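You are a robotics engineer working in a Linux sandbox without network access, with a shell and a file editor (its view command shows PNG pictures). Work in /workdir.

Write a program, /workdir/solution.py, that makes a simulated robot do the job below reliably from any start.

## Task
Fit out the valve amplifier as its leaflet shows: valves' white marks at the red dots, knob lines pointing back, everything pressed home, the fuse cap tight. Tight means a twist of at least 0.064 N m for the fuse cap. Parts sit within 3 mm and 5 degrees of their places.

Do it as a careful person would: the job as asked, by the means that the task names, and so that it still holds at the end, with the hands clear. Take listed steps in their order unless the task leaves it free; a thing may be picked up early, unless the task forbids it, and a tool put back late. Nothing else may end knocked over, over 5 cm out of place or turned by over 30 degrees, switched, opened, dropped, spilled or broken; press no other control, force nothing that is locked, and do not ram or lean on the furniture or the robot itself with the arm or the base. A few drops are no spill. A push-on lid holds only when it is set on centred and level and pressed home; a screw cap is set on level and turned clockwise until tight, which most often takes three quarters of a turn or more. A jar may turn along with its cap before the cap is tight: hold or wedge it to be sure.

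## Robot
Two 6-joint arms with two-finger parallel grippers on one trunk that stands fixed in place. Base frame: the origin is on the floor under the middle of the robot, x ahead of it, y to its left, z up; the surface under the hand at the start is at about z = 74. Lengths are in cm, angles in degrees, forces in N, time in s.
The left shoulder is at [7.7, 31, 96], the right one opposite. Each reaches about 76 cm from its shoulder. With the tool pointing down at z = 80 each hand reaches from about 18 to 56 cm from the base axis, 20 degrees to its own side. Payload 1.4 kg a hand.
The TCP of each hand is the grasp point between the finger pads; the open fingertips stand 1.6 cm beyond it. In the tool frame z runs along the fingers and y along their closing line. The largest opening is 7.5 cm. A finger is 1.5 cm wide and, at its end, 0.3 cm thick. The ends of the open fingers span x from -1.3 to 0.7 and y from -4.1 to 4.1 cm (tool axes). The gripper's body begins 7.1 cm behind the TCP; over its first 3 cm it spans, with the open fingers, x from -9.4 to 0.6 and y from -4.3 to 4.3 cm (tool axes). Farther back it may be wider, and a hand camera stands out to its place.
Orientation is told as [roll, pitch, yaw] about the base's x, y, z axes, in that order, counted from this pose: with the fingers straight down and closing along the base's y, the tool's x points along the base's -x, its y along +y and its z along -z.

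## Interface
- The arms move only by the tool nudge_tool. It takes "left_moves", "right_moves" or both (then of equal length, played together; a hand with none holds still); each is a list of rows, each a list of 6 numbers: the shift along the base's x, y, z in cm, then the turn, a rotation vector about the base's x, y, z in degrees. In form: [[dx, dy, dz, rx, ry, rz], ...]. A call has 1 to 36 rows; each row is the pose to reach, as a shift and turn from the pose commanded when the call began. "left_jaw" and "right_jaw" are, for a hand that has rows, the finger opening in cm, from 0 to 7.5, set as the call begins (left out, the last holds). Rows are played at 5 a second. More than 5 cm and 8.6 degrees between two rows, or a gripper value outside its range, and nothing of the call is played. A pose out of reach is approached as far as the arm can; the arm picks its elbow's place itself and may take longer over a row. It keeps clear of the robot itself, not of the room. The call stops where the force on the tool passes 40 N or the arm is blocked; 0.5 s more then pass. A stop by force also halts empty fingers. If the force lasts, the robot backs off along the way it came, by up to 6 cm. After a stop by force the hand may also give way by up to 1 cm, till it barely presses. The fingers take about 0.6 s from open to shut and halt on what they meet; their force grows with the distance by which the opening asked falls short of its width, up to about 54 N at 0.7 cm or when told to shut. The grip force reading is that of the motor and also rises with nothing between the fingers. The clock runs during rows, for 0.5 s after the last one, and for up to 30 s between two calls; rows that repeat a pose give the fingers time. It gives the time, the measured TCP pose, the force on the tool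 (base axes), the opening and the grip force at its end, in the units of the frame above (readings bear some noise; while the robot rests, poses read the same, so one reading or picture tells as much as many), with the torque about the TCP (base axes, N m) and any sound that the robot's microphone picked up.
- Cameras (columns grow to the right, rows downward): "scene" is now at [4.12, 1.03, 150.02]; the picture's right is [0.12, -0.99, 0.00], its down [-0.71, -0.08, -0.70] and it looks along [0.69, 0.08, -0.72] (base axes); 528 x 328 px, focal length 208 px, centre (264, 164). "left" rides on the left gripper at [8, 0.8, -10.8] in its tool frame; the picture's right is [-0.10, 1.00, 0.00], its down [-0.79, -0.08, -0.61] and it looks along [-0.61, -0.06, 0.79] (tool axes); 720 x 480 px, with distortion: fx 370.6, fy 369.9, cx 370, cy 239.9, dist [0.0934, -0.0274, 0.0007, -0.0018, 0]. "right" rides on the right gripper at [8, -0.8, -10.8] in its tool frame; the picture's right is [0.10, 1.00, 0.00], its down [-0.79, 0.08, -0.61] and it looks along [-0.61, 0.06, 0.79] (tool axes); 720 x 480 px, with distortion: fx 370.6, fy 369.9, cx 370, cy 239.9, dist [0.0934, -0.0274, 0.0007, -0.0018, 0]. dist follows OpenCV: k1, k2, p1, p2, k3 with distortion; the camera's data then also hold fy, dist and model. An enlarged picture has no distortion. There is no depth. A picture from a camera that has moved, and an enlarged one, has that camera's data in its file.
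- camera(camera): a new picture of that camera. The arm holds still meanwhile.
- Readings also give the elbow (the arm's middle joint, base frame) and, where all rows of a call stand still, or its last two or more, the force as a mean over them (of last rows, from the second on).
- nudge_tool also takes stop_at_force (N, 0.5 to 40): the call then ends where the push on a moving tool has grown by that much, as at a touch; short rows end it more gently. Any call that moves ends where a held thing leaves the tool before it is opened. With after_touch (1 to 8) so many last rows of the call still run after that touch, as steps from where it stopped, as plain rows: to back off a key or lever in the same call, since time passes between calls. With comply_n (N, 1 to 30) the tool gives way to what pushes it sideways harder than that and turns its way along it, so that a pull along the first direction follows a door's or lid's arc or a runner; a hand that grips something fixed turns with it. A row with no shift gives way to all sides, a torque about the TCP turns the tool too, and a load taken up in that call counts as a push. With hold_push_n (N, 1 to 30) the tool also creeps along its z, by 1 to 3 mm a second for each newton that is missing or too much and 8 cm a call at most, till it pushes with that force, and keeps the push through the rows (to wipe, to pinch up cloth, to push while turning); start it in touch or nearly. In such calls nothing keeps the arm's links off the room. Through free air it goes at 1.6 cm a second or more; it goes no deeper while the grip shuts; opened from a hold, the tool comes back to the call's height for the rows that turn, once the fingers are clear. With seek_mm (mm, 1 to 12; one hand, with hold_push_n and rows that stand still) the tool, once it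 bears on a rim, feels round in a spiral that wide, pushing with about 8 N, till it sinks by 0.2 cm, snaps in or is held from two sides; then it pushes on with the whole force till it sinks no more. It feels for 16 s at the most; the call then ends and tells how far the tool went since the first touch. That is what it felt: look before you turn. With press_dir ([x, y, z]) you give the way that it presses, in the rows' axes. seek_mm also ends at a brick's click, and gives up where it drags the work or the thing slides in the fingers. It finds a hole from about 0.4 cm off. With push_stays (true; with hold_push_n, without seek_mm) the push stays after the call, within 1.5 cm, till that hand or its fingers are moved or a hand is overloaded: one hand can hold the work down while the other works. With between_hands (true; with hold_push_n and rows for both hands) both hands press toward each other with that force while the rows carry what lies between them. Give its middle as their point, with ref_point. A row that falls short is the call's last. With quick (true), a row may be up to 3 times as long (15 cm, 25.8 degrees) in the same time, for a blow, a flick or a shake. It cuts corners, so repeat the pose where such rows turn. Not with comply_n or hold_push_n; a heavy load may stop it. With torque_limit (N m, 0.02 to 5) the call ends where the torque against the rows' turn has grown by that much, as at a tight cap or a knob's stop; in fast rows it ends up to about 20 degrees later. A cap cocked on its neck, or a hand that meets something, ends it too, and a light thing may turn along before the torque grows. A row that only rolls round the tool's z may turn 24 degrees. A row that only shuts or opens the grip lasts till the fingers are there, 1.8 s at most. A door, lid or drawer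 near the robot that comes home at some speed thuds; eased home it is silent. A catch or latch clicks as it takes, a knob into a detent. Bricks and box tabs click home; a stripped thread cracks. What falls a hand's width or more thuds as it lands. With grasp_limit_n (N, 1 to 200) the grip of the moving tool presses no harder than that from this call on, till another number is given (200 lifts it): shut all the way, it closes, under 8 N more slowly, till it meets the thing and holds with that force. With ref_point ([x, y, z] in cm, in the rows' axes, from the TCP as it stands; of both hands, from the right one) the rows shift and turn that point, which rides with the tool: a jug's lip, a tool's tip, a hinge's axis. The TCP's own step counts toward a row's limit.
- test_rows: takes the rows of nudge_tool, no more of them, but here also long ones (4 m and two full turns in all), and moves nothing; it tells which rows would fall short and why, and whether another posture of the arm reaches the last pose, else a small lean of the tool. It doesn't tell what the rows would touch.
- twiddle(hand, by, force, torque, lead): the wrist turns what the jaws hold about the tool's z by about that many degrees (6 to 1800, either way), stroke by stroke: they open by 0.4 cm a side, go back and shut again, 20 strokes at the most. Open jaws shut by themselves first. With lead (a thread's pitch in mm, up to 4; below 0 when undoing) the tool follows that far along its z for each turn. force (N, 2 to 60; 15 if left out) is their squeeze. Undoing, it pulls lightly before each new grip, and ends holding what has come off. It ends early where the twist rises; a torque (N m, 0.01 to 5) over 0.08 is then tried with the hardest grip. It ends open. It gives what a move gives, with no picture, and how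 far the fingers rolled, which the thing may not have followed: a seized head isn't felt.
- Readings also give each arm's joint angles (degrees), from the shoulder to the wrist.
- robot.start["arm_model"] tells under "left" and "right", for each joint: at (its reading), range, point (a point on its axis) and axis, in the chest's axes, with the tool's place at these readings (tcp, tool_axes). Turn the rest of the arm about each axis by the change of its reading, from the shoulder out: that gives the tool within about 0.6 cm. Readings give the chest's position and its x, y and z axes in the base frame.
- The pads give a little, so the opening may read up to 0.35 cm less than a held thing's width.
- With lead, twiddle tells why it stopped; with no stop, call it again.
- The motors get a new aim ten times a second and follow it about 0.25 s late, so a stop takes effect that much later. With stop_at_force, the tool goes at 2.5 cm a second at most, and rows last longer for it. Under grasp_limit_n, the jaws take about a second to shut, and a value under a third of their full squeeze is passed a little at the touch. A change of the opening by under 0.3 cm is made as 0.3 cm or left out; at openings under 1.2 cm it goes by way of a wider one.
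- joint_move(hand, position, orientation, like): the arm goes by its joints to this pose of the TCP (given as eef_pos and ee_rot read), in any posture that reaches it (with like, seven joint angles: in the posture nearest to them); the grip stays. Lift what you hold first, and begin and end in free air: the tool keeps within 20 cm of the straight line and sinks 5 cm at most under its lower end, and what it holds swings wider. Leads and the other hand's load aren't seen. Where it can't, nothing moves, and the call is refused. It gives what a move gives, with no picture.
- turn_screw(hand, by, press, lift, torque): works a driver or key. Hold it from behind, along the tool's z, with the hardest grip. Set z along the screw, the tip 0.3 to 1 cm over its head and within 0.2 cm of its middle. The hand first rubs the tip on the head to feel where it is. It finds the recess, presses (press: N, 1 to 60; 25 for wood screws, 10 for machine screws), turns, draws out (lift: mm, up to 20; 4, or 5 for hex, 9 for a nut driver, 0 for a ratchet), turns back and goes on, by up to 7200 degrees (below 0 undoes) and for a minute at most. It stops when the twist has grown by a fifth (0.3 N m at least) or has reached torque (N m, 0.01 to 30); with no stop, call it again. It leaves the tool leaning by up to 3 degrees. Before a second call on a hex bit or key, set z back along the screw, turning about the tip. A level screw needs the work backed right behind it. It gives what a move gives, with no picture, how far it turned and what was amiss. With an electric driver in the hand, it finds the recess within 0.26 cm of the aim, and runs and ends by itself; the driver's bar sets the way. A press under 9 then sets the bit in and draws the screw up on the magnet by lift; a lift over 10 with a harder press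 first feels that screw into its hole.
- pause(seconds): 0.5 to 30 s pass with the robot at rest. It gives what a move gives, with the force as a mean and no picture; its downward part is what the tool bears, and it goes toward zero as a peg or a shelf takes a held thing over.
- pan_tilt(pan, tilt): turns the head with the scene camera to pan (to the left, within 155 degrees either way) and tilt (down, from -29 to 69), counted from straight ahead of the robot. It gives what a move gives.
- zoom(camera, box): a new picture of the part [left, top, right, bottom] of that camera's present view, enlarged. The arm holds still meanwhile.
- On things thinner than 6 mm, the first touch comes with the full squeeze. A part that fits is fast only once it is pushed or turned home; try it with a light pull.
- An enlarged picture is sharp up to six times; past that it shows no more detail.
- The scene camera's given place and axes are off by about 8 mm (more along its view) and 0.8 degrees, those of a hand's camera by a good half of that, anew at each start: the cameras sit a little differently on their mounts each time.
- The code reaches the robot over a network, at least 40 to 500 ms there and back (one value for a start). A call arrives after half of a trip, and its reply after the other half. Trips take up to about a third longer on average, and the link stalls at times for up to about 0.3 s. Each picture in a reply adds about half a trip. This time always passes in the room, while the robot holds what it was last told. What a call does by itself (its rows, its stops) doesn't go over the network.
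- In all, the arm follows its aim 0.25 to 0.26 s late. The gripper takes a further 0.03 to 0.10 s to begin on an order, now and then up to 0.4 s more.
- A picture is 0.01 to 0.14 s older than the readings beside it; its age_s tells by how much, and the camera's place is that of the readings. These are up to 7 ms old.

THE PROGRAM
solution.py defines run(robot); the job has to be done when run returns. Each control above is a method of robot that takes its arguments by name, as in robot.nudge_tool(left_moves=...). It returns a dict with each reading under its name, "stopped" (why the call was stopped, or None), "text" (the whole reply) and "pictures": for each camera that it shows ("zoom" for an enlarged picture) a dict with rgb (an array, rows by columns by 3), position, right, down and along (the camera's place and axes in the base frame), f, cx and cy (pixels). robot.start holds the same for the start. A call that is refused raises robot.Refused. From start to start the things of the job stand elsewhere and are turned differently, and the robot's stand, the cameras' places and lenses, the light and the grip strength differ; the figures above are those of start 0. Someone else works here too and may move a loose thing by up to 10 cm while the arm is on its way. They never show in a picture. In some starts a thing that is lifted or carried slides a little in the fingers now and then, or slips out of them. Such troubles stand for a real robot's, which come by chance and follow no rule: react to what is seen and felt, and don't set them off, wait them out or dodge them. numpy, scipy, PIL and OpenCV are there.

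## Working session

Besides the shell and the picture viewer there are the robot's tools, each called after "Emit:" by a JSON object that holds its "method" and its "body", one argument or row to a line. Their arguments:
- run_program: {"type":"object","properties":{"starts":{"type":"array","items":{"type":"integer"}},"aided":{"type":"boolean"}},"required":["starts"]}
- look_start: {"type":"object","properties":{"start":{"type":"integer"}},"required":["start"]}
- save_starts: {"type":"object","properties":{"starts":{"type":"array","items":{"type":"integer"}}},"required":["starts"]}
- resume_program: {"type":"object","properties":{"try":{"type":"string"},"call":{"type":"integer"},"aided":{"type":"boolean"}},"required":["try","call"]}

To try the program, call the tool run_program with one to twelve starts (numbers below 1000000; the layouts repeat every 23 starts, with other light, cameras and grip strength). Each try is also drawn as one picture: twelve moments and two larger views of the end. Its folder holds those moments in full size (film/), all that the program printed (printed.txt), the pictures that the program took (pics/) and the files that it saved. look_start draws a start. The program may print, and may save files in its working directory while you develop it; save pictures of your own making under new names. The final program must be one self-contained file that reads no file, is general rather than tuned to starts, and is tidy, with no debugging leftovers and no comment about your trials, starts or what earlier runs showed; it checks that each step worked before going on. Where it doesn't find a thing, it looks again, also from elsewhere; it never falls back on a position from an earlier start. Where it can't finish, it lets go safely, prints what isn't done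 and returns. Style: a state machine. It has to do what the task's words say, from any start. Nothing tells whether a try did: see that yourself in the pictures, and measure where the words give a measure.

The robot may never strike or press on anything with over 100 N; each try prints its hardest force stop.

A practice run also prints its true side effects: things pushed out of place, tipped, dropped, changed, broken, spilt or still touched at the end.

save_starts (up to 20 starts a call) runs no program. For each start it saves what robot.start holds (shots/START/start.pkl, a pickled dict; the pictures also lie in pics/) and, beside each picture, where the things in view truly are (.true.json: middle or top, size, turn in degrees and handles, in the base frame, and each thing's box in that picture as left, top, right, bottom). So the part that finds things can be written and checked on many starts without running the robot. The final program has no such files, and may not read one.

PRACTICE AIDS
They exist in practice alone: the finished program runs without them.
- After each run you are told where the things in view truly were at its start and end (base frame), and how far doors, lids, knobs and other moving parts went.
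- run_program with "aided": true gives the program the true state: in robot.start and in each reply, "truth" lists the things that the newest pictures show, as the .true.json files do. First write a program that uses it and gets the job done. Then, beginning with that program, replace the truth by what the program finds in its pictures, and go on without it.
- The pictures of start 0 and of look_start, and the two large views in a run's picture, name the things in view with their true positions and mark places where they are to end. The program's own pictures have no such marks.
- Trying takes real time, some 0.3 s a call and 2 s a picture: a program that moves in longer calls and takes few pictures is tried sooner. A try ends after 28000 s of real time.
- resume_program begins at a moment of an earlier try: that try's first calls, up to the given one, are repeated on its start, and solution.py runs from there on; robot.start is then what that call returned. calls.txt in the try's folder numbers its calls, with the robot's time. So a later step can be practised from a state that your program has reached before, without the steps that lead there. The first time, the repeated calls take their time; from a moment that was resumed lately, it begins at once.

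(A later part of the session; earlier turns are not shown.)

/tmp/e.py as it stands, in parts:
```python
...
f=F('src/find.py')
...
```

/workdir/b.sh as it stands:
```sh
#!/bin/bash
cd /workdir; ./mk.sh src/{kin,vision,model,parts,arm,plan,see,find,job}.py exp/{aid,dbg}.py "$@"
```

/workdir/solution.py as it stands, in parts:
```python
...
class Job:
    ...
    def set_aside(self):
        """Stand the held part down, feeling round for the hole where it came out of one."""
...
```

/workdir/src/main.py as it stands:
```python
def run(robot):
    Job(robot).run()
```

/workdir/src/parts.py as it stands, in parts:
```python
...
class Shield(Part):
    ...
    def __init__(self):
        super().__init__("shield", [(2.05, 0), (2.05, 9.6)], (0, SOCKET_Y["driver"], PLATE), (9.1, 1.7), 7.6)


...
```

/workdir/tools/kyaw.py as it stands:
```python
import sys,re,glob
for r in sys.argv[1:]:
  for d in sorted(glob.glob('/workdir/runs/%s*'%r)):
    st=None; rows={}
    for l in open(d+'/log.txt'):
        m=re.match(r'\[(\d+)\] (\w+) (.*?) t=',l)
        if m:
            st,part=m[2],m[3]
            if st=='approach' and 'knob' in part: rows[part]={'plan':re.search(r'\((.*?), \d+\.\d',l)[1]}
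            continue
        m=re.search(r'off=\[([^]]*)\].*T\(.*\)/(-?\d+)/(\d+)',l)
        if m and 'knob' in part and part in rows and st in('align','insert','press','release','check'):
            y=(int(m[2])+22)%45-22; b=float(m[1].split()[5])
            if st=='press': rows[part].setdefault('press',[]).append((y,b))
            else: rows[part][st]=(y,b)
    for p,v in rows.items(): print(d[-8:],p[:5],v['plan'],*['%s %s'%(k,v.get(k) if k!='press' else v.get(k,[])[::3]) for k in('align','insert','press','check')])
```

```bash
cd /workdir && cat exp/aid.py exp/dbg.py exp/f1.py exp/u.py exp/r.py tools/sum.py tools/seg.sh
```

```text
TRUE_NAME={'rectifier':'red rectifier valve','output R':'black output valve','output L':'black output valve','driver':'small driver valve','shield':'valve shield','fuse':'glass fuse','fuse cap':'fuse cap','small knob':'small knob','large knob':'large knob'}
CENTRE={'rectifier':3.65,'output R':3.95,'output L':3.95,'driver':3.0,'shield':4.8,'fuse':1.6,'fuse cap':1.1,'small knob':.94,'large knob':.94}
def true_pose(part,t): return pose(vec(*t['centre'])-UP*CENTRE[part.name],rot_z(t['yaw']+90))
def room_from_truth(room,things,amp=None):
    by=lambda n:[t for t in things if t['name']==n]
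    flat=lambda t:pose((t['centre'][0],t['centre'][1],74),rot_z(t['yaw']+90))
    room.amplifier.place=(flat(by('valve amplifier')[0]) if by('valve amplifier') else amp)@pose((-.2,.1,0))
    for b in room.blocks:
        if by(b.name): b.place=flat(by(b.name)[0])
    for p in room.parts:
        c=by(TRUE_NAME[p.name])
        if p.name=='fuse' and not c: c=[dict(t,centre=list(t['centre'][:2])+[76.0]) for t in by('fuse block')]
        if p.name.startswith('output'):
            c=sorted(c,key=lambda t:apply(inverse(room.amplifier.place),t['centre'])[0])[p.name=='output L':]
        if c: p.place=true_pose(p,c[0]); p.place[2,3]=74+p.stands
def amp_of(n):
    n%=23
    return pose((36.8,39.6,74),rot_z(45)) if n in (10,13,18) else pose((39.6,-36.8,74),rot_z(-45)) if n in (11,14,21) else pose((54,2,74))
import pickle, time, traceback, copy, base64
np.set_printoptions(precision=2,suppress=True,linewidth=220)
LOGF=open('log.txt','w'); KEEPF=open('keep.pkl','wb'); JOB=[None]; LAST={}
def log(*a): print(*a,file=LOGF,flush=True)
def keep(**k): pickle.dump(k,KEEPF); KEEPF.flush()
def ncall(): return JOB[0].link.robot._n-1+globals().get('OFFSET',0)
def truth_of(part):
    j=JOB[0]; c=[t for t in j.link.reading.get('truth') or [] if part is not None and t['name']==TRUE_NAME.get(part.name,part.name)]
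    at=(j.arm.tool@j.arm.held)[:3,3] if j.arm is not None and j.arm.held is not None and part is j.part else part.place[:3,3] if part is not None and part.place is not None else 0
    return min(c,key=lambda t:np.linalg.norm(vec(*t['centre'])-at)) if c else None
def tstr(t): return '' if t is None else 'T%s/%g/%g'%(tuple(t['centre']),t['yaw']+90,t['tilt'])
def snapshot(j):
    robot=j.link.robot; reading=j.link.reading; j.link.robot=j.link.reading=None; rgb=[a.lens.rgb for a in j.arms+[j.head]]
    for a in j.arms+[j.head]: a.lens.rgb=None
    first=j.__dict__.pop('prepare',None); b=freeze(j)
    j.link.robot,j.link.reading=robot,reading
    for a,r in zip(j.arms+[j.head],rgb): a.lens.rgb=r
    return b
class _P(pickle.Pickler):
    def persistent_id(s,o): return o.__name__ if isinstance(o,type) and globals().get(o.__name__) is o and (o.__name__=='Plan' or o.__module__ not in ('builtins','collections')) and not o.__module__.startswith(('numpy','scipy')) else None
class _U(pickle.Unpickler):
    def persistent_load(s,n): return globals()[n]
def freeze(o):
    import io; f=io.BytesIO(); _P(f,4).dump(o); return f.getvalue()
def thaw(b):
    import io; return _U(io.BytesIO(b)).load()
Arm.force=property(lambda s:vec(*(s.link.reading.get(s.side+'_mean force') or s.link.reading[s.side+'_wrist_force'])))
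_call=Link.call
def call(s,name,**k):
    r=_call(s,name,**k); j=JOB[0]; a=j.arm if j else None
    extra=[l for l in r['text'].split('\n') if l.startswith('heard') or 'short' in l or 'seek_mm' in k and not l.startswith(('left','right','chest','head','time'))]
    if a is not None and (j.verbose or extra or r['stopped']):
        rows=k.get(a.side+'_moves'); cmd=stepped(a.command,np.array(rows[-1])) if rows else a.command; qc=a.kinematics.solve(cmd)
        where='off=%s'%j.offset()[[0,1,2,3,4,5]] if a.held is not None else 'p=%s'%a.tool[:3,3]
        log(f"   #{ncall()} {name[:5]}{len(rows or [])} t={r['time']:.0f} {where} tr={None if qc is None else qc-a.joints} Fz={a.force[2]:.0f} Mz={r[a.side+'_torque'][2]} o={a.opening}/{r[a.side+'_finger_force']}",tstr(truth_of(j.part)),r['stopped'] or '',*extra)
    return r
Link.call=call
_vinit=View.__init__
def vinit(s,p): _vinit(s,p); s.n=ncall() if JOB[0] else -1
View.__init__=vinit
def _wrap(f,kind):
    def g(arm,view,thing,room,*a,**k):
        views=[view]
        j=JOB[0]; before=arm.tool; held=arm.held; place=thing.place; t=time.process_time(); snap=snapshot(j)
        fit=f(arm,view,thing,room,*a,**k)
        keep(kind=kind,name=thing.name,ns=[v.n for v in views],side=arm.side,job=snap,reading={k:v for k,v in j.link.reading.items() if k not in('pictures',)},T=fit.T,support=fit.support,count=fit.count)
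        more=''
        if kind in('held','slid'): more='dheld=%s'%own_step(arm.held,held)
        elif thing is not room.amplifier: more='at=%s %.0f d=%s %s'%(thing.place[:3,3],rotvec(thing.place[:3,:3])[2],difference(thing.place,place)[[0,1,2,5]],tstr(truth_of(thing)))
        if fit.count>8 or thing is not room.amplifier: log(f'  #{views[-1].n} {kind} {thing.name} {fit.support:.2f}/{fit.count} dtool={difference(arm.tool,before)}',more,'off=%s'%j.offset() if arm.held is not None else '','%.1fs'%(time.process_time()-t))
        return fit
    return g
sight=_wrap(sight,'sight')
_slid,_held=sight_slid,sight_held
def sight_slid(arm,view,part,room):
    j=JOB[0]; snap=snapshot(j); h=_slid(arm,view,part,room)
    keep(kind='slid',name=part.name,ns=[view.n],side=arm.side,job=snap,reading={k:v for k,v in j.link.reading.items() if k!='pictures'},T=inverse(arm.mount)@(arm.held if h is None else h),support=1,count=0)
    if h is not None: log(f'  #{view.n} slid {part.name} 1.00/0 dheld={own_step(h,arm.held)}')
    return h
def sight_held(arm,held,part,room):
    j=JOB[0]; snap=snapshot(j); s,h=_held(arm,held,part,room)
    keep(kind='held',name=part.name,ns=[ncall()],side=arm.side,job=snap,reading={k:v for k,v in j.link.reading.items() if k!='pictures'},T=inverse(arm.mount)@h,support=s,count=0)
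    log(f'  #{ncall()} held {part.name} {s:.2f}/0 dheld={own_step(h,arm.held)} off={own_step(arm.tool@h,room.seat(part))}')
    return s,h
_hul=Job.height_under_load
def hul(j,f):
    snap=snapshot(j); h=_hul(j,f); keep(kind='load',name='amplifier',n=ncall(),job=snap,h=h); log(f'  #{ncall()} height {h:.2f} read {j.offset()[2]:.2f} at {f} N',tstr(truth_of(j.part))); return h
Job.height_under_load=hul
class Halt(BaseException): pass
STATES='prepare find_amplifier survey search choose inspect approach reach grasp lift set_aside carry align insert back_off slide press lower set_on screw regrip release check retake recover finish'.split()+globals().get('MORE_STATES',[])
def _state(name):
    f=getattr(Job,name)
    def g(j):
        p=j.plan
        log(f"[{ncall()}] {name} {j.part and j.part.name} t={j.link.reading['time']:.0f} cpu={time.process_time():.0f}",(p.arm.side,p.lean,p.pick_heading,p.seat_heading,round(float(p.cost),1),None if p.spot is None else p.spot[:2,3]) if name=='approach' else '')
        keep(kind='state',name=name,part=j.part and j.part.name,n=ncall(),job=snapshot(j))
        if globals().get('UNTIL') and UNTIL(j,name): raise Halt()
        try: return f(j)
        except (Trouble,j.link.robot.Refused) as e: log('TROUBLE',name,j.part and j.part.name,repr(e)); raise
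        except ValueError: log('TROUBLE',traceback.format_exc()); raise
    g.__name__=name; setattr(Job,name,g)
for _n in STATES: _state(_n)
def drive(j,first=None):
    JOB[0]=j
    if first: j.prepare=getattr(j,first)
    try: j.run()
    except Halt: pass
    except Exception: log(traceback.format_exc()); print(traceback.format_exc()[-600:])
_seated=sight_seated
def sight_seated(arm,view,part,room):
    snap=snapshot(JOB[0]); fit,off=_seated(arm,view,part,room)
    keep(kind='seated',name=part.name,ns=[view.n],side=arm.side,job=snap,reading={k:v for k,v in JOB[0].link.reading.items() if k!='pictures'},T=fit.T,support=fit.support,count=fit.count)
    log(f'  #{view.n} seated {part.name} {fit.support:.2f}/{fit.count} off={off}',tstr(truth_of(part))); return fit,off
def resumed(robot,blob):
    j=thaw(base64.b64decode(blob)); j.link.robot,j.link.reading,j.link.sounds=robot,robot.start,[]; JOB[0]=j; return j
Job.verbose=True

SEEN={}
def note_truth(r):
    for t in r.get('truth') or []:
        if JOB[0] and JOB[0].part is None: SEEN[(t['name'],tuple(t['centre']))]=t
_pic=Viewer.picture
def pic(s):
    r=s.link.robot.camera(camera=s.name); note_truth(r); return View(r['pictures'][s.name])
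Viewer.picture=pic
_oinit=Outlook.__init__
def oinit(s,viewer,view,room):
    _oinit(s,viewer,view,room); keep(kind='outlook',name=viewer.name,n=view.n,job=snapshot(JOB[0]),reading={k:v for k,v in JOB[0].link.reading.items() if k!='pictures'}); log(f'  #{view.n} outlook {viewer.name} eye={s.eye}')
Outlook.__init__=oinit
_meas=Outlook.measure
def meas(s,thing,guess,view,doubt):
    t=time.process_time(); f=_meas(s,thing,guess,view,doubt)
    keep(kind='measure',name=thing.name,n=view.n,o=s.view.n,viewer=s.viewer.name,guess=guess,doubt=doubt,T=f.fit.T,support=f.fit.support,count=f.fit.count,place=f.place,likeness=f.likeness,job=snapshot(JOB[0]))
    log(f'  #{view.n} measure {thing.name} guess={guess[:2,3]} -> {f.place[:2,3]} {bearing(f.place[:3,0]):.0f}{"*" if f.turn_seen else ""} s={f.fit.support:.2f}/{f.fit.count} like={f.likeness:.2f} m={f.match} {time.process_time()-t:.1f}s')
    return f
Outlook.measure=meas
def compare(j):
    room=j.room; T=list(SEEN.values()); keep(kind='truth',truth=T)
    a=[t for t in T if t['name']=='valve amplifier']
    if not a or room.amplifier.place is None: return
    A=pose((*a[0]['centre'][:2],74),rot_z(a[0]['yaw']+90))@pose((-.2,.1,0)); W=A@inverse(room.amplifier.place)
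    log('CMP amp',own_step(room.amplifier.place,A)[[0,1,5]])
    for th in room.blocks+room.parts:
        c=[t for t in T if t['name']==TRUE_NAME.get(th.name,th.name)]
        if th.place is None: log('CMP',th.name,'MISSING',[t['centre'] for t in c]); continue
        P=W@th.place
        if not c: log('CMP',th.name,'no truth',P[:2,3]); continue
        t=min(c,key=lambda t:np.linalg.norm(P[:2,3]-t['centre'][:2]))
        log('CMP',th.name,P[:2,3]-t['centre'][:2],('%.0f%s'%(wrap(bearing(P[:3,0])-t['yaw']-90),'' if th.turn_seen or th.angular else '?')) if th.badge or th.angular else '')
def run(robot):
    j=Job(robot); JOB[0]=j; drive(j)
UNTIL=lambda j,name: name=="choose"
def run(robot):
    j=resumed(robot,BLOB)
    for p,f in zip(j.room.parts,parts_in_order()):
        k={a:getattr(p,a) for a in ('place','holder','turn_seen','former','likeness')}; p.__dict__.clear(); p.__dict__.update(f.__dict__); p.__dict__.update(k)
    j.room.amplifier.valves=j.room.parts[:4]
    for b in j.room.blocks:
        if not hasattr(b,'unknown'):
            b.clear()
            if b.place is not None and b.name=='valve block':
                b.unknown=[h for h in b.holes if any(not p.turn_seen and p.place is not None and np.linalg.norm(apply(b.place,(*h,2))-p.place[:3,3])<2 for p in j.room.riders(b))]
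    if isinstance(j.origin,np.ndarray) and j.arm.held is not None: j.origin=(j.arm.belief.joints_for(j.origin@inverse(j.arm.held)),j.arm.held.copy())
    drive(j,STATE)
import sys,re,glob,collections
for r in sys.argv[1:]:
  for d in sorted(glob.glob('/workdir/runs/%s*'%r)):
    L=open(d+'/log.txt').read().split('\n'); st=None; C=collections.defaultdict(collections.Counter); ev=[]; tw=[]; order=[]
    for l in L:
        m=re.match(r'\[(\d+)\] (\w+) (.*?) t=',l)
        if m:
            st,part,n=m[2],m[3],m[1]; C[part][st]+=1
            if part not in order: order.append(part)
            continue
        if 'TROUBLE' in l or 'Traceback' in l: ev.append('#%s %s'%(n,l[:110]))
        if st=='press' and ' sight amplifier' in l: C[part]['repress']+=1
        if st=='search' and 'outlook' in l: C[part]['looks']+=1
        if st=='inspect' and 'outlook' in l: C[part]['insp']+=1
        if st=='screw' and 'Mz=' in l and int(re.search(r'nudge(\d+)',l)[1] if 'nudge' in l else 0)>7 and float(re.search(r'Fz=(-?\d+)',l)[1])>-50: tw.append(re.search(r'Mz=(\S+)',l)[1])
        m=re.search(r'(slid|held) (.*?) (\d\.\d+)/(\d+).*dheld=\[([^]]*)\]',l)
        if m:
            v=[float(x) for x in m[5].split()]
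            if max(map(abs,v[:3]))>0.45 or max(map(abs,v[3:5]))>4.5 or m[1]=='held' and float(m[3])<.62: ev.append('#%s %s %s %s %s'%(l.split()[0][1:],m[1],m[2],m[3],v))
        if 'stopped' in l and st not in('press','insert'): ev.append('%s %s %s'%(l.split()[0],st,l[l.index('stopped'):][:90]))
    s=''
    for p in order[1:]:
        c=C[p]; x=''.join(' %s%d'%(k,v) for k,v in (('ins',c['insert']-(2 if p=='shield' else 1)),('pr',c['repress']),('insp',c['insp']),('looks',c['looks']),('aside',c['set_aside'])) if v>0)
        if x: s+=' | '+p+x
    print(d[14:],'looks',C['None']['looks'],s,'| cap',C['fuse cap']['screw'],' '.join(tw[-4:]))
    for e in ev[:12]: print('    ',e)
#!/bin/bash
# seg.sh RUNDIR from to : log lines between call numbers
awk -v a=$2 -v b=$3 '{ if (match($0,/^ *[#\[][0-9]+/)) { s=substr($0,RSTART,RLENGTH); gsub(/[^0-9]/,"",s); n=s+0 } if (n>=a && n<=b) print }' /workdir/runs/$1/log.txt | sed -e 's/ tr=\[[^]]*\]//; s/stopped in row [0-9]* ([a-z]* hand): //; s/; the commanded pose is now the measured one//; s/ cpu=[0-9]*//; s/ t=[0-9]*//; s/dtool=\[0. 0. 0. 0. 0. 0.\]//; s/  */ /g' | cut -c1-${W:-170}
```

```bash
cd /workdir && cp -r src bak/src_054 && sed -i 's/(9.1, 1.7), 7.6)/(9.1, 1.7), 6.6)/' src/parts.py && grep -n "9.1, 1.7" src/parts.py && cat > src/doc.py <<'EOF'
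"""Fits out the valve amplifier in the leaflet's order: four valves, the shield, the fuse, its cap and two knobs.

Things are found by their colours and measured by fitting models of their edges to the pictures. Each picture of a
hand camera also corrects a running estimate of where that hand truly is. The job itself is the state machine Job:

    prepare -> find_amplifier -> survey -> search -> choose (-> inspect) -> approach -> reach -> grasp -> lift
    -> carry -> align -> insert (-> back_off) -> press | slide | lower | set_on -> screw (-> regrip)
    -> release -> check (-> retake) -> survey ... -> finish

A step that fails leads to recover, which gets clear and tries again, if need be by way of set_aside.
Lengths are in cm, angles in degrees and forces in N.
"""
EOF
cat > final.sh <<'EOF'
#!/bin/bash
cd /workdir; ( cat src/doc.py; for f in kin vision model parts arm plan see find job; do cat src/$f.py; echo; echo; done; cat src/main.py ) > solution.py
python3 -m py_compile solution.py; awk 'length>120 {print FILENAME": "FNR" too long"}' solution.py; wc -l solution.py
EOF
chmod +x final.sh; ./b.sh exp/f1.py
```

```text
236:        super().__init__("shield", [(2.05, 0), (2.05, 9.6)], (0, SOCKET_Y["driver"], PLATE), (9.1, 1.7), 6.6)
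```

Emit:
{"method": "run_program", "body": {
  "starts": [146,147,150,153,154,155,157,159],
  "aided": true
}}

```text
start 146: the program ran to its end; ended at 756 s after 559 calls; force stops 0; side effects: none; picture: runs/055_start146/film.png
truly, at the start (base frame, cm): small driver valve middle [39.4, -22.9, 79.0], turned -64.0 degrees; black output valve middle [41.8, -16.1, 79.9], turned -79.0 degrees; black output valve middle [46.2, -25.3, 79.9], turned -149.0 degrees; red rectifier valve middle [48.6, -18.5, 79.6], turned -129.0 degrees; valve shield middle [63.6, 20.5, 78.8], turned -89.0 degrees; fuse cap middle [40.5, 25.4, 75.1], turned -64.0 degrees; large knob middle [41.4, 18.9, 74.9], turned -8.0 degrees; small knob middle [58.8, -29.7, 74.9], turned -92.0 degrees; black key middle [48.2, 34.0, 75.3], turned -89.0 degrees; white high c key middle [50.7, 44.4, 74.8], turned -91.0 degrees; white d key middle [50.7, 49.8, 74.8], turned -92.0 degrees; white f key middle [50.7, 39.0, 74.8], turned -91.0 degrees; white a key middle [50.7, 55.2, 74.8], turned -92.0 degrees; valve block middle [44.0, -20.7, 75.0], turned -109.0 degrees; black key middle [60.0, 34.0, 75.3], turned -88.0 degrees; fuse block middle [57.7, 24.7, 74.8], turned -91.0 degrees
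truly, at the end (base frame, cm): black output valve middle [53.8, -1.1, 84.9], turned -90.0 degrees; black output valve middle [53.8, 4.7, 84.9], turned -90.0 degrees; red rectifier valve middle [53.8, -6.9, 84.6], turned -90.0 degrees; valve shield middle [53.8, 10.8, 84.0], turned -81.0 degrees; fuse cap middle [48.0, -6.5, 81.6], turned -69.0 degrees; large knob middle [48.0, 2.0, 80.4], turned -90.0 degrees; small knob middle [48.0, 8.2, 80.4], turned -89.0 degrees; black key middle [48.2, 34.0, 75.3], turned -89.0 degrees; white f key middle [50.7, 39.0, 74.8], turned -91.0 degrees; white high c key middle [50.7, 44.4, 74.8], turned -91.0 degrees; white d key middle [50.7, 49.8, 74.8], turned -92.0 degrees; white a key middle [50.7, 55.2, 74.8], turned -92.0 degrees; valve block middle [43.9, -20.7, 75.0], turned -110.0 degrees; black key middle [60.0, 34.0, 75.3], turned -88.0 degrees; fuse block middle [57.4, 24.7, 74.8], turned -91.0 degrees
All parts are fitted.

start 147: the program ran to its end; ended at 830 s after 545 calls; force stops 0; side effects: none; picture: runs/055_start147/film.png
truly, at the start (base frame, cm): small driver valve middle [46.1, -26.6, 79.0], turned -44.0 degrees; black output valve middle [45.9, -19.4, 79.9], turned -59.0 degrees; black output valve middle [53.3, -26.4, 79.9], turned -129.0 degrees; red rectifier valve middle [53.1, -19.2, 79.6], turned -109.0 degrees; valve shield middle [64.9, 24.3, 78.8], turned -70.0 degrees; fuse cap middle [46.0, 27.8, 75.1], turned -72.0 degrees; large knob middle [44.6, 21.4, 74.9], turned -56.0 degrees; small knob middle [38.9, -28.9, 74.9], turned -154.0 degrees; white d key middle [50.7, 49.8, 74.8], turned -92.0 degrees; white high c key middle [50.7, 44.4, 74.8], turned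 -91.0 degrees; black key middle [48.2, 34.0, 75.3], turned -89.0 degrees; white f key middle [50.7, 39.0, 74.8], turned -91.0 degrees; white a key middle [50.7, 55.2, 74.8], turned -92.0 degrees; valve block middle [49.6, -22.9, 75.0], turned -89.0 degrees; black key middle [60.0, 34.0, 75.3], turned -88.0 degrees; fuse block middle [58.4, 25.4, 74.8], turned -97.0 degrees
truly, at the end (base frame, cm): black output valve middle [53.8, -1.1, 84.9], turned -90.0 degrees; black output valve middle [53.8, 4.7, 84.9], turned -90.0 degrees; red rectifier valve middle [53.8, -6.9, 84.6], turned -90.0 degrees; valve shield middle [53.8, 10.8, 84.0], turned -77.0 degrees; fuse cap middle [48.0, -6.5, 81.6], turned -92.0 degrees; large knob middle [48.0, 2.0, 80.4], turned -90.0 degrees; small knob middle [48.0, 8.2, 80.4], turned -90.0 degrees; black key middle [48.2, 34.0, 75.3], turned -89.0 degrees; white f key middle [50.7, 39.0, 74.8], turned -91.0 degrees; white high c key middle [50.7, 44.4, 74.8], turned -91.0 degrees; white d key middle [50.7, 49.8, 74.8], turned -92.0 degrees; white a key middle [50.7, 55.2, 74.8], turned -92.0 degrees; valve block middle [49.4, -22.9, 75.0], turned -89.0 degrees; black key middle [60.0, 34.0, 75.3], turned -88.0 degrees; fuse block middle [58.2, 25.3, 74.8], turned -97.0 degrees
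All parts are fitted.

start 150: the program ran to its end; ended at 875 s after 547 calls; force stops 0; side effects: none; picture: runs/055_start150/film.png
truly, at the start (base frame, cm): glass fuse middle [49.0, 19.9, 76.0], turned -84.0 degrees; small driver valve middle [43.9, -24.9, 79.0], turned -55.0 degrees; black output valve middle [45.2, -17.8, 79.9], turned -70.0 degrees; black output valve middle [51.0, -26.1, 79.9], turned -140.0 degrees; red rectifier valve middle [52.3, -19.0, 79.6], turned -120.0 degrees; valve shield middle [63.1, 19.5, 78.8], turned -94.0 degrees; fuse cap middle [43.9, 22.7, 75.1], turned -128.0 degrees; large knob middle [41.9, 14.8, 74.9], turned -12.0 degrees; small knob middle [44.0, -34.2, 74.9], turned -96.0 degrees; black key middle [48.2, 34.0, 75.3], turned -89.0 degrees; white high c key middle [50.7, 44.4, 74.8], turned -91.0 degrees; white d key middle [50.7, 49.8, 74.8], turned -92.0 degrees; white f key middle [50.7, 39.0, 74.8], turned -91.0 degrees; white a key middle [50.7, 55.2, 74.8], turned -92.0 degrees; fuse block middle [49.0, 19.9, 74.8], turned -84.0 degrees; valve block middle [48.1, -21.9, 75.0], turned -100.0 degrees
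truly, at the end (base frame, cm): black output valve middle [53.8, -1.1, 84.9], turned -90.0 degrees; black output valve middle [53.8, 4.7, 84.9], turned -90.0 degrees; red rectifier valve middle [53.8, -6.9, 84.6], turned -90.0 degrees; valve shield middle [53.8, 10.8, 84.0], turned -105.0 degrees; fuse cap middle [48.0, -6.5, 81.6], turned -148.0 degrees; large knob middle [48.0, 2.0, 80.4], turned -91.0 degrees; small knob middle [48.0, 8.2, 80.4], turned -90.0 degrees; black key middle [48.2, 34.0, 75.3], turned -89.0 degrees; white f key middle [50.7, 39.0, 74.8], turned -91.0 degrees; white high c key middle [50.7, 44.4, 74.8], turned -91.0 degrees; white d key middle [50.7, 49.8, 74.8], turned -92.0 degrees; white a key middle [50.7, 55.2, 74.8], turned -92.0 degrees; valve block middle [48.0, -21.9, 75.0], turned -100.0 degrees; fuse block middle [49.0, 19.9, 74.8], turned -84.0 degrees; black key middle [60.0, 34.0, 75.3], turned -88.0 degrees
All parts are fitted.

start 153: the program ran to its end; ended at 759 s after 572 calls; force stops 0; side effects: none; picture: runs/055_start153/film.png
truly, at the start (base frame, cm): small driver valve middle [41.0, -23.2, 79.0], turned -49.0 degrees; black output valve middle [41.5, -16.1, 79.9], turned -64.0 degrees; black output valve middle [48.2, -23.7, 79.9], turned -134.0 degrees; red rectifier valve middle [48.6, -16.5, 79.6], turned -114.0 degrees; valve shield middle [66.9, 24.7, 78.8], turned -94.0 degrees; fuse cap middle [50.4, 30.1, 75.1], turned -70.0 degrees; large knob middle [45.7, 20.4, 74.9], turned -63.0 degrees; small knob middle [53.8, -32.8, 74.9], turned -162.0 degrees; white d key middle [50.7, 49.8, 74.8], turned -92.0 degrees; white high c key middle [50.7, 44.4, 74.8], turned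 -91.0 degrees; black key middle [48.2, 34.0, 75.3], turned -89.0 degrees; white f key middle [50.7, 39.0, 74.8], turned -91.0 degrees; white a key middle [50.7, 55.2, 74.8], turned -92.0 degrees; valve block middle [44.8, -19.9, 75.0], turned -94.0 degrees; black key middle [60.0, 34.0, 75.3], turned -88.0 degrees
truly, at the end (base frame, cm): black output valve middle [53.8, -1.1, 84.9], turned -90.0 degrees; black output valve middle [53.8, 4.7, 84.9], turned -90.0 degrees; red rectifier valve middle [53.8, -6.9, 84.6], turned -90.0 degrees; valve shield middle [53.8, 10.8, 84.0], turned -104.0 degrees; fuse cap middle [48.0, -6.5, 81.6], turned -91.0 degrees; large knob middle [48.0, 2.0, 80.4], turned -90.0 degrees; small knob middle [48.0, 8.2, 80.4], turned -89.0 degrees; black key middle [48.2, 34.0, 75.3], turned -89.0 degrees; white f key middle [50.7, 39.0, 74.8], turned -91.0 degrees; white high c key middle [50.7, 44.4, 74.8], turned -91.0 degrees; white d key middle [50.7, 49.8, 74.8], turned -92.0 degrees; white a key middle [50.7, 55.2, 74.8], turned -92.0 degrees; valve block middle [44.7, -19.9, 75.0], turned -94.0 degrees; black key middle [60.0, 34.0, 75.3], turned -88.0 degrees
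All parts are fitted.

start 154: the program ran to its end; ended at 778 s after 584 calls; force stops 1, the hardest at 40 N; side effects: none; picture: runs/055_start154/film.png
truly, at the start (base frame, cm): small driver valve middle [44.8, -25.0, 79.0], turned -52.0 degrees; black output valve middle [45.6, -17.8, 79.9], turned -67.0 degrees; black output valve middle [51.9, -25.8, 79.9], turned -137.0 degrees; red rectifier valve middle [52.8, -18.7, 79.6], turned -117.0 degrees; valve shield middle [60.9, 23.1, 78.8], turned -72.0 degrees; fuse cap middle [42.7, 29.6, 75.1], turned -108.0 degrees; large knob middle [37.3, 12.7, 74.9], turned -23.0 degrees; small knob middle [51.3, -37.6, 74.9], turned -120.0 degrees; valve amplifier middle [54.0, 2.0, 79.7], turned -90.0 degrees; fuse block middle [53.3, 22.3, 74.8], turned -89.0 degrees; black key middle [48.2, 34.0, 75.3], turned -89.0 degrees; valve block middle [48.8, -21.8, 75.0], turned -97.0 degrees
truly, at the end (base frame, cm): black output valve middle [53.8, -1.1, 84.9], turned -90.0 degrees; black output valve middle [53.8, 4.7, 84.9], turned -90.0 degrees; red rectifier valve middle [53.8, -6.9, 84.6], turned -90.0 degrees; valve shield middle [53.8, 10.8, 84.0], turned -67.0 degrees; fuse cap middle [48.0, -6.5, 81.6], turned -127.0 degrees; large knob middle [48.0, 2.0, 80.4], turned -90.0 degrees; small knob middle [48.0, 8.2, 80.4], turned -90.0 degrees; black key middle [48.2, 34.0, 75.3], turned -89.0 degrees; white f key middle [50.7, 39.0, 74.8], turned -91.0 degrees; white high c key middle [50.7, 44.4, 74.8], turned -91.0 degrees; white d key middle [50.7, 49.8, 74.8], turned -92.0 degrees; white a key middle [50.7, 55.2, 74.8], turned -92.0 degrees; valve block middle [48.7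, -21.8, 75.0], turned -97.0 degrees; fuse block middle [53.3, 22.3, 74.8], turned -89.0 degrees; black key middle [60.0, 34.0, 75.3], turned -88.0 degrees
small knob: it is not where it was
All parts are fitted.

start 155: the program ran to its end; ended at 744 s after 500 calls; force stops 0; side effects: none; picture: runs/055_start155/film.png
truly, at the start (base frame, cm): small driver valve middle [49.1, -23.1, 79.0], turned -50.0 degrees; black output valve middle [49.8, -16.0, 79.9], turned -65.0 degrees; black output valve middle [56.3, -23.7, 79.9], turned -135.0 degrees; red rectifier valve middle [56.9, -16.6, 79.6], turned -115.0 degrees; valve shield middle [68.9, 21.1, 78.8], turned -89.0 degrees; fuse cap middle [41.2, 16.2, 75.1], turned -72.0 degrees; large knob middle [35.1, 12.5, 74.9], turned -14.0 degrees; small knob middle [35.6, -19.5, 74.9], turned -159.0 degrees; valve amplifier middle [54.0, 2.0, 79.7], turned -90.0 degrees; fuse block middle [53.4, 25.0, 74.8], turned -81.0 degrees; black key middle [48.2, 34.0, 75.3], turned -89.0 degrees; white f key middle [50.7, 39.0, 74.8], turned -91.0 degrees; black key middle [60.0, 34.0, 75.3], turned -88.0 degrees
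truly, at the end (base frame, cm): black output valve middle [53.8, -1.1, 84.9], turned -90.0 degrees; black output valve middle [53.8, 4.7, 84.9], turned -90.0 degrees; red rectifier valve middle [53.8, -6.9, 84.6], turned -90.0 degrees; valve shield middle [53.8, 10.8, 84.0], turned -88.0 degrees; fuse cap middle [48.0, -6.5, 81.6], turned -122.0 degrees; large knob middle [48.0, 2.0, 80.4], turned -90.0 degrees; small knob middle [48.0, 8.2, 80.4], turned -90.0 degrees; black key middle [48.2, 34.0, 75.3], turned -89.0 degrees; white f key middle [50.7, 39.0, 74.8], turned -91.0 degrees; white high c key middle [50.7, 44.4, 74.8], turned -91.0 degrees; white d key middle [50.7, 49.8, 74.8], turned -92.0 degrees; white a key middle [50.7, 55.2, 74.8], turned -92.0 degrees; fuse block middle [53.4, 24.9, 74.8], turned -81.0 degrees; black key middle [60.0, 34.0, 75.3], turned -88.0 degrees; valve block middle [52.9, -19.8, 75.0], turned -95.0 degrees
All parts are fitted.

start 157: the program ran to its end; ended at 824 s after 609 calls; force stops 0; side effects: none; picture: runs/055_start157/film.png
truly, at the start (base frame, cm): small driver valve middle [44.1, -23.2, 79.0], turned -65.0 degrees; black output valve middle [46.6, -16.4, 79.9], turned -80.0 degrees; black output valve middle [50.9, -25.7, 79.9], turned -150.0 degrees; red rectifier valve middle [53.4, -18.9, 79.6], turned -130.0 degrees; valve shield middle [67.4, 17.4, 78.8], turned -87.0 degrees; large knob middle [36.3, 13.3, 74.9], turned -73.0 degrees; small knob middle [36.0, -32.7, 74.9], turned -95.0 degrees; valve amplifier middle [54.0, 2.0, 79.7], turned -90.0 degrees; black key middle [48.2, 34.0, 75.3], turned -89.0 degrees; valve block middle [48.7, -21.1, 75.0], turned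 -110.0 degrees; fuse block middle [58.0, 24.9, 74.8], turned -109.0 degrees
truly, at the end (base frame, cm): black output valve middle [53.8, -1.1, 84.9], turned -90.0 degrees; black output valve middle [53.8, 4.7, 84.9], turned -90.0 degrees; red rectifier valve middle [53.8, -6.9, 84.6], turned -90.0 degrees; valve shield middle [53.8, 10.8, 84.0], turned -70.0 degrees; fuse cap middle [48.0, -6.5, 81.6], turned -125.0 degrees; large knob middle [48.0, 2.0, 80.4], turned -88.0 degrees; small knob middle [48.0, 8.2, 80.4], turned -90.0 degrees; black key middle [48.2, 34.0, 75.3], turned -89.0 degrees; white f key middle [50.7, 39.0, 74.8], turned -91.0 degrees; white high c key middle [50.7, 44.4, 74.8], turned -91.0 degrees; white d key middle [50.7, 49.8, 74.8], turned -92.0 degrees; white a key middle [50.7, 55.2, 74.8], turned -92.0 degrees; valve block middle [48.7, -21.0, 75.0], turned -110.0 degrees; black key middle [60.0, 34.0, 75.3], turned -88.0 degrees; fuse block middle [57.9, 25.0, 74.8], turned -109.0 degrees
All parts are fitted.

start 159: the program ran to its end; ended at 958 s after 663 calls; force stops 0; side effects: none; picture: runs/055_start159/film.png
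truly, at the start (base frame, cm): glass fuse middle [62.2, -27.8, 76.0], turned -106.0 degrees; small driver valve middle [27.2, -62.9, 79.0], turned -74.0 degrees; black output valve middle [30.7, -56.6, 79.9], turned -89.0 degrees; black output valve middle [33.5, -66.4, 79.9], turned -159.0 degrees; red rectifier valve middle [37.0, -60.1, 79.6], turned -139.0 degrees; valve shield middle [61.2, -37.1, 78.8], turned -131.0 degrees; fuse cap middle [37.2, -15.3, 75.1], turned -165.0 degrees; large knob middle [43.6, -14.6, 74.9], turned -117.0 degrees; valve amplifier middle [39.6, -36.8, 79.7], turned -135.0 degrees; valve block middle [32.1, -61.5, 75.0], turned -119.0 degrees; black key middle [58.1, -10.0, 75.3], turned -134.0 degrees; white f key middle [63.4, -8.2, 74.8], turned -136.0 degrees; fuse block middle [62.2, -27.8, 74.8], turned -106.0 degrees
truly, at the end (base frame, cm): black output valve middle [37.3, -38.9, 84.9], turned -135.0 degrees; black output valve middle [41.5, -34.6, 84.9], turned -135.0 degrees; red rectifier valve middle [33.2, -42.9, 84.6], turned -135.0 degrees; valve shield middle [45.7, -30.4, 84.0], turned 154.0 degrees; fuse cap middle [29.4, -38.5, 81.6], turned 111.0 degrees; large knob middle [35.4, -32.5, 80.4], turned -139.0 degrees; small knob middle [39.8, -28.1, 80.4], turned -135.0 degrees; valve block middle [32.1, -61.5, 75.0], turned -119.0 degrees; valve amplifier middle [39.6, -36.7, 79.7], turned -135.0 degrees
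small knob: it is not where it was
small knob: it is not where it was
small knob: it is not where it was
All parts are fitted.
```

```bash
cd /workdir && python3 tools/sum.py 055 && python3 tools/kyaw.py 055 | tail -20
```

```text
055_start146 looks 0  | rectifier insp1 | driver pr2 | cap 12 0.04 0.09 0.45 0.39
     #51 held rectifier 0.88 [-0.22, -0.54, -0.32, -4.9, 0.97, 1.07]
055_start147 looks 0  | rectifier pr1 | small knob pr2 | cap 12 0.09 0.12 0.28 0.44
055_start150 looks 0  | rectifier insp1 | cap 12 0.01 0.14 0.37 0.39
055_start153 looks 0  | rectifier pr1 | fuse cap ins1 | cap 12 0.05 0.08 0.33 0.23
055_start154 looks 0  | rectifier insp1 | fuse cap ins1 | cap 12 0.06 0.08 0.38 0.34
     #498 TROUBLE approach small knob Trouble('it is not where it was')
055_start155 looks 0  | cap 9 0.02 0.01 0.44 0.32
055_start157 looks 0  | rectifier insp1 | fuse cap ins4 | cap 12 0.02 0.09 0.3 0.2
055_start159 looks 1  | driver insp1 | small knob looks3 aside1 | large knob pr3 | cap 16 0.01 0.07 0.24 0.27
     #484 TROUBLE reach small knob Trouble('it is not where it was')
     #504 TROUBLE reach small knob Trouble('it is not where it was')
     #524 TROUBLE reach small knob Trouble('it is not where it was')
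start146 small 'right', 35, 10, 10 align (1, 0.09) insert (1, 0.02) press [(1, -0.02), (1, -0.27)] check (1, 0.85)
start146 large 'right', 40, -20, -20 align (0, 0.09) insert (0, 0.21) press [(0, 0.38)] check (0, -0.96)
start147 small 'right', 35, 40, 40 align (0, 0.2) insert (0, 0.19) press [(0, 0.1), (0, 0.0), (0, 0.1), (0, 0.12)] check (0, 0.13)
start147 large 'left', 35, -10, -10 align (0, 0.04) insert (0, 0.11) press [(0, 0.22), (0, 0.26)] check (0, 0.63)
start150 small 'right', 35, 10, 10 align (0, -0.03) insert (0, 0.11) press [(1, 0.01), (1, -0.53)] check (0, 0.58)
start150 large 'left', 45, -40, -40 align (-2, 0.06) insert (-2, 0.0) press [(-1, -0.08), (-1, 0.05)] check (-1, -1.74)
start153 small 'right', 35, 40, 40 align (1, 0.27) insert (1, 0.29) press [(1, 0.39), (0, 0.28)] check (1, 1.84)
start153 large 'left', 40, -20, -20 align (0, 0.38) insert (0, 0.13) press [(0, 0.22), (0, 0.26)] check (0, -0.85)
start154 small 'right', 35, 10, 10 align (0, -0.08) insert (0, -0.08) press [(0, -0.32), (0, -0.61)] check (0, 0.28)
start154 large 'right', 35, 0, 0 align (0, 0.1) insert (0, 0.01) press [(0, 0.11), (0, 0.07)] check (0, 0.3)
start155 small 'left', 35, 0, 0 align (0, -0.01) insert (0, -0.28) press [(0, -0.59)] check (0, 0.38)
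start155 large 'right', 35, 10, 10 align (0, 0.17) insert (0, 0.2) press [(0, -0.14), (0, -0.28)] check (0, 0.4)
start157 small 'right', 35, 40, 40 align (-1, -0.22) insert (0, -0.23) press [(0, -0.21), (-1, -0.41)] check (0, 0.34)
start157 large 'right', 35, 10, 10 align (0, 0.18) insert (0, 0.04) press [(2, -0.15), (2, -0.55)] check (2, 1.65)
start159 small 'right', 35, 10, 10 align (1, 0.04) insert (0, -0.1) press [(0, 0.32)] check (0, 0.63)
start159 large 'right', 30, 0, 0 align (0, 0.03) insert (0, -0.03) press [(0, 0.15), (0, 0.4), (0, 0.26), (0, 0.37), (-4, -0.94)] check (-4, -3.51)
```

```bash
cd /workdir && W=190 tools/seg.sh 055_start159 470 530 | grep -v nudge | head -60; echo ....; W=200 tools/seg.sh 055_start159 630 663
```

```text
[472] release fuse cap 
[474] check fuse cap 
 #475 sight amplifier 0.78/333 dtool=[ 0.2 0.03 -0.06 0.23 -0.4 -0.11] 0.5s
 #475 seated fuse cap 0.66/107 off=[ 0.03 -0.01 -0.07 0.15 0.09 0.01] T(29.4, -38.5, 81.6)/201/0
[475] survey fuse cap 
 #477 pan_t0 p=[ 9.94 -54.54 98.95] Fz=-1 Mz=0.0 o=2.84/0.0 T(29.4, -38.5, 81.6)/201/0 
 #479 outlook scene eye=[ 1.04 -5.78 148.74]
 #480 measure amplifier guess=[ 39.28 -37.56] -> [ 39.19 -37.47] -45 s=0.92/613 like=0.76 m=1 0.1s
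[480] search fuse cap 
[480] choose fuse cap 
 #481 joint0 p=[ 9.92 -54.59 98.99] Fz=-1 Mz=-0.03 o=2.84/0.1 T(12.2, -47.3, 74.9)/-41/0 
 #482 joint0 p=[ 9.9 -54.6 98.98] Fz=0 Mz=0.0 o=2.84/0.0 T(12.2, -47.3, 74.9)/-41/0 
[482] approach small knob ('right', -7.5, -54, -54, 2.2, array([35.09, -5.02]))
 #484 sight small knob 0.77/206 dtool=[ 0.01 0.14 -0.06 0.32 -0.06 -0.02] at=[ 11.64 -48.24 74.01] -41 d=[-0.21 -0.07 0.01 0.34] T(12.2, -47.3, 74.9)/-41/0 0.2s
[484] reach small knob 
 #486 sight small knob 0.45/206 dtool=[-0. -0. 0. -0.01 0. 0. ] at=[ 11.64 -48.24 74.01] -41 d=[0. 0. 0. 0.] T(12.2, -47.3, 74.9)/-41/0 0.2s
TROUBLE reach small knob Trouble('it is not where it was')
[486] recover small knob 
 #487 joint0 p=[ 11.56 -48.33 79.16] Fz=1 Mz=0.01 o=3.54/0.1 T(12.2, -47.3, 74.9)/-41/0 
 #488 joint0 p=[ 11.53 -48.33 79.17] Fz=-1 Mz=0.0 o=3.54/0.1 T(12.2, -47.3, 74.9)/-41/0 
[490] survey small knob 
 #492 pan_t0 p=[ 10.21 -54.59 98.83] Fz=-1 Mz=-0.04 o=3.54/0.1 T(12.2, -47.3, 74.9)/-41/0 
 #494 outlook scene eye=[ 1.04 -5.78 148.74]
 #495 measure amplifier guess=[ 39.28 -37.56] -> [ 39.18 -37.47] -45 s=0.92/613 like=0.76 m=1 0.1s
[495] search small knob 
 #496 joint0 p=[ 10.21 -54.6 98.84] Fz=-2 Mz=0.01 o=3.54/0.1 T(12.2, -47.3, 74.9)/-41/0 
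 #497 joint0 p=[ 10.22 -54.61 98.82] Fz=-0 Mz=-0.01 o=3.54/0.1 T(12.2, -47.3, 74.9)/-41/0 
 #499 sight amplifier 0.75/271 dtool=[-0.03 -0.05 0.07 -0.21 0.11 -0.25] 0.1s
 #499 outlook right eye=[ 7.14 -48.34 103.05]
 #500 measure small knob guess=[ 11.41 -48.12] -> [ 11.89 -48.16] -41* s=0.88/209 like=0.85 m=1 0.2s
[500] search small knob 
[500] choose small knob 
 #501 joint0 p=[ 14.41 -47.43 92.76] Fz=1 Mz=-0.04 o=7.5/0.0 T(12.2, -47.3, 74.9)/-41/0 
 #502 joint0 p=[ 14.4 -47.43 92.76] Fz=1 Mz=0.0 o=7.5/0.0 T(12.2, -47.3, 74.9)/-41/0 
[502] approach small knob ('right', -7.5, -54, -54, 2.2, array([35.09, -5.02]))
 #504 sight small knob 0.77/206 dtool=[ 0.02 0.12 -0.04 0.27 -0.1 -0.03] at=[ 11.6 -48.26 74.01] -41 d=[-0.29 -0.1 0.01 0.68] T(12.2, -47.3, 74.9)/-41/0 0.2s
[504] reach small knob 
 #506 sight small knob 0.43/206 dtool=[-0. -0. 0. -0. 0. 0.] at=[ 11.6 -48.26 74.01] -41 d=[0. 0. 0. 0.] T(12.2, -47.3, 74.9)/-41/0 0.2s
TROUBLE reach small knob Trouble('it is not where it was')
[506] recover small knob 
 #507 joint0 p=[ 11.51 -48.23 79.13] Fz=1 Mz=0.0 o=3.54/0.1 T(12.2, -47.3, 74.9)/-41/0 
 #508 joint0 p=[ 11.52 -48.23 79.14] Fz=0 Mz=-0.06 o=3.54/0.1 T(12.2, -47.3, 74.9)/-41/0 
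[510] survey small knob 
 #512 pan_t0 p=[ 10.06 -54.67 98.75] Fz=-2 Mz=-0.01 o=3.54/0.0 T(12.2, -47.3, 74.9)/-41/0 
 #514 outlook scene eye=[ 1.04 -5.78 148.74]
 #515 measure amplifier guess=[ 39.28 -37.56] -> [ 39.19 -37.47] -45 s=0.92/613 like=0.76 m=1 0.1s
[515] search small knob 
 #516 joint0 p=[ 10.06 -54.68 98.76] Fz=-1 Mz=-0.02 o=3.54/0.1 T(12.2, -47.3, 74.9)/-41/0 
 #517 joint0 p=[ 10.07 -54.69 98.75] Fz=2 Mz=-0.01 o=3.54/0.1 T(12.2, -47.3, 74.9)/-41/0 
 #519 sight amplifier 0.80/265 dtool=[-0.01 -0.03 0.07 -0.12 0.03 -0.3 ] 0.1s
 #519 outlook right eye=[ 7.19 -48.3 103.04]
 #520 measure small knob guess=[ 11.41 -48.12] -> [ 11.89 -48.15] -41* s=0.88/209 like=0.87 m=1 0.2s
[520] search small knob 
[520] choose small knob 
 #521 joint0 p=[ 14.44 -47.37 92.73] Fz=0 Mz=-0.02 o=7.5/0.1 T(12.2, -47.3, 74.9)/-41/0 
 #522 joint0 p=[ 14.43 -47.36 92.73] Fz=-0 Mz=-0.03 o=7.5/0.0 T(12.2, -47.3, 74.9)/-41/0 
[522] approach small knob ('right', -7.5, -54, -54, 2.2, array([35.09, -5.02]))
 #524 sight small knob 0.78/206 dtool=[ 0.04 0.11 -0.03 0.26 -0.14 -0.03] at=[ 11.58 -48.22 74.01] -41 d=[-0.31 -0.07 0.01 0.48] T(12.2, -47.3, 74.9)/-41/0 0.2s
[524] reach small knob 
 #527 sight small knob 0.43/206 dtool=[-0. -0. 0. -0. 0. 0.] at=[ 11.58 -48.22 74.01] -41 d=[0. 0. 0. 0.] T(12.2, -47.3, 74.9)/-41/0 0.2s
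....
 #630 held large knob 0.98/0 dheld=[ 0. -0. -0. 0. -0.02 0.2 ] off=[ 0.18 0.1 1.8 -0.07 0.03 0.06]
 #631 nudge1 off=[ 0.01 0.1 1.77 -0.11 0.42 0.17] Fz=-0 Mz=0.03 o=2.74/50.8 T(35.5, -32.5, 82.2)/-45/0 
 #632 nudge1 off=[ 0.05 0.08 1.78 -0.09 0.24 -0.14] Fz=0 Mz=0.05 o=2.74/51.4 T(35.5, -32.5, 82.2)/-46/0 
 #633 sight amplifier 0.84/340 dtool=[-0.02 -0.03 -0.01 0. 0.08 -0.03] off=[ 0.06 0.04 1.77 -0.14 0.3 -0.17] 0.1s
 #634 nudge1 off=[-0. 0.1 1.75 0.09 0.6 0.1 ] Fz=-0 Mz=-0.04 o=2.74/50.7 T(35.5, -32.4, 82.2)/-45/1 
 #635 nudge1 off=[0.15 0.2 1.78 0.04 0.11 0.03] Fz=0 Mz=-0.01 o=2.74/50.8 T(35.6, -32.5, 82.2)/-45/0 
 #636 nudge1 off=[ 0.06 0.06 1.73 -0.15 0.29 0.03] Fz=-0 Mz=-0.01 o=2.74/50.9 T(35.5, -32.5, 82.2)/-45/0 
 #637 sight amplifier 0.84/337 dtool=[ 0. 0.01 -0. 0.05 0.02 0.01] off=[ 0.05 0.08 1.73 -0.13 0.34 0.05] 0.1s
[637] insert large knob 
 #638 nudge6 off=[-0.05 -0.08 0.89 -1.07 1.14 -0.03] Fz=1 Mz=0.01 o=2.74/50.3 T(35.4, -32.5, 81.4)/-45/1 
 #639 height 0.91 read 0.89 at 1.25 N T(35.4, -32.5, 81.4)/-45/1
[639] press large knob 
 #640 nudge4 off=[-0.75 -0.32 -0.29 -0.03 2.29 0.15] Fz=16 Mz=-0.02 o=2.74/51.3 T(35.3, -32.5, 80.5)/-45/3 
 #641 nudge7 off=[-0.12 -0.05 0.06 0.59 0.93 0.02] Fz=4 Mz=0.0 o=2.74/51.4 T(35.4, -32.5, 80.6)/-45/3 
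 #642 nudge2 off=[-0.05 -0.07 0.07 0.51 0.82 0.07] Fz=2 Mz=-0.02 o=2.74/51.1 T(35.4, -32.5, 80.6)/-45/3 
 #643 sight amplifier 0.81/291 dtool=[0.01 0.09 0.03 0.11 0.01 0.24] off=[-0.11 0. 0.1 0.58 0.9 0.31] 0.1s
 #644 held large knob 0.99/0 dheld=[ 0.1 -0. 0.03 -0.03 -3.95 0.4 ] off=[-0.01 0. 0.13 0.57 -3.05 0.69]
 #645 nudge4 off=[-0.53 -0.26 -0.18 -0.73 -0. 0.4 ] Fz=19 Mz=0.07 o=2.74/50.9 T(35.3, -32.5, 80.7)/-45/2 
 #646 nudge24 off=[-0.49 -0.25 -0.27 0.02 -0.44 0.46] Fz=19 Mz=-0.15 o=2.74/51.5 T(35.4, -32.5, 80.6)/-45/1 
 #647 nudge7 off=[-0.02 -0.02 0.1 0.45 -1.6 0.31] Fz=4 Mz=0.01 o=2.74/50.8 T(35.4, -32.5, 80.6)/-45/1 
 #648 nudge2 off=[ 0.03 -0.04 0.14 0.37 -1.7 0.26] Fz=0 Mz=-0.08 o=2.74/51.2 T(35.4, -32.5, 80.6)/-45/1 
 #649 sight amplifier 0.81/288 dtool=[-0.01 -0. -0.01 -0.03 0.05 0.05] off=[ 0.02 -0.05 0.13 0.31 -1.69 0.31] 0.1s
 #650 held large knob 0.99/0 dheld=[-0.05 0. -0.01 0.06 1.22 0.06] off=[-0.02 -0.05 0.12 0.36 -0.47 0.38]
 #651 nudge4 off=[-0.88 -0.46 -0.54 -0.65 1.25 0.65] Fz=27 Mz=-0.02 o=2.74/51.1 T(35.3, -32.5, 80.5)/-45/1 
 #652 nudge8 off=[-0.09 0.03 0.08 0.11 -0.66 0.32] Fz=5 Mz=-0.02 o=2.74/50.5 T(35.4, -32.5, 80.5)/-45/1 
 #653 nudge2 off=[-0.07 0.06 0.11 0.03 -0.77 0.37] Fz=1 Mz=-0.06 o=2.74/50.8 T(35.4, -32.5, 80.6)/-45/1 
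 #654 sight amplifier 0.79/290 dtool=[-0.01 -0.06 -0.02 -0. 0.01 -0.17] off=[-0.03 0. 0.1 0.02 -0.76 0.2 ] 0.1s
 #655 held large knob 1.00/0 dheld=[-0. -0. 0. -0.01 0.22 0.01] off=[-0.04 0. 0.1 0.02 -0.54 0.21]
 #656 nudge4 off=[-0.71 -0.41 -0.5 -0.63 1.09 0.38] Fz=24 Mz=0.08 o=2.74/51.5 T(35.4, -32.5, 80.5)/-45/1 
 #657 nudge24 off=[-0.51 -0.27 -0.69 1.6 -0.73 -0.66] Fz=17 Mz=-0.53 o=2.76/50.8 T(35.4, -32.5, 80.4)/-49/0 heard: snap
 #658 nudge8 off=[ 0.03 -0.04 -0.28 2.09 -2.2 -0.94] Fz=5 Mz=-0.16 o=2.76/51.0 T(35.4, -32.5, 80.4)/-49/0 
 #659 nudge2 off=[ 0.06 -0.04 -0.27 2.01 -2.3 -0.99] Fz=3 Mz=-0.13 o=2.76/50.8 T(35.4, -32.5, 80.4)/-49/0 
[659] release large knob 
 #660 nudge4 off=[ 0.17 0.03 -0.23 2.11 -2.69 -1.05] Fz=1 Mz=-0.02 o=3.76/0.1 T(35.4, -32.5, 80.4)/-49/0 
 #661 nudge5 p=[ 34.71 -33.09 84.33] Fz=-2 Mz=-0.02 o=3.76/0.0 T(35.4, -32.5, 80.4)/-49/0 
[661] check large knob 
 #662 sight amplifier 0.71/407 dtool=[ 0.04 0.06 -0. 0.13 0.06 0.17] 0.4s
 #662 seated large knob 0.76/270 off=[-0.02 -0.02 -0.03 0.31 0.19 -3.51] T(35.4, -32.5, 80.4)/-49/0
[662] finish large knob 
 #663 nudge14 p=[ 10.02 -54.61 99.26] Fz=-1 Mz=-0.03 o=3.76/0.2 T(35.4, -32.5, 80.4)/-49/0 
```

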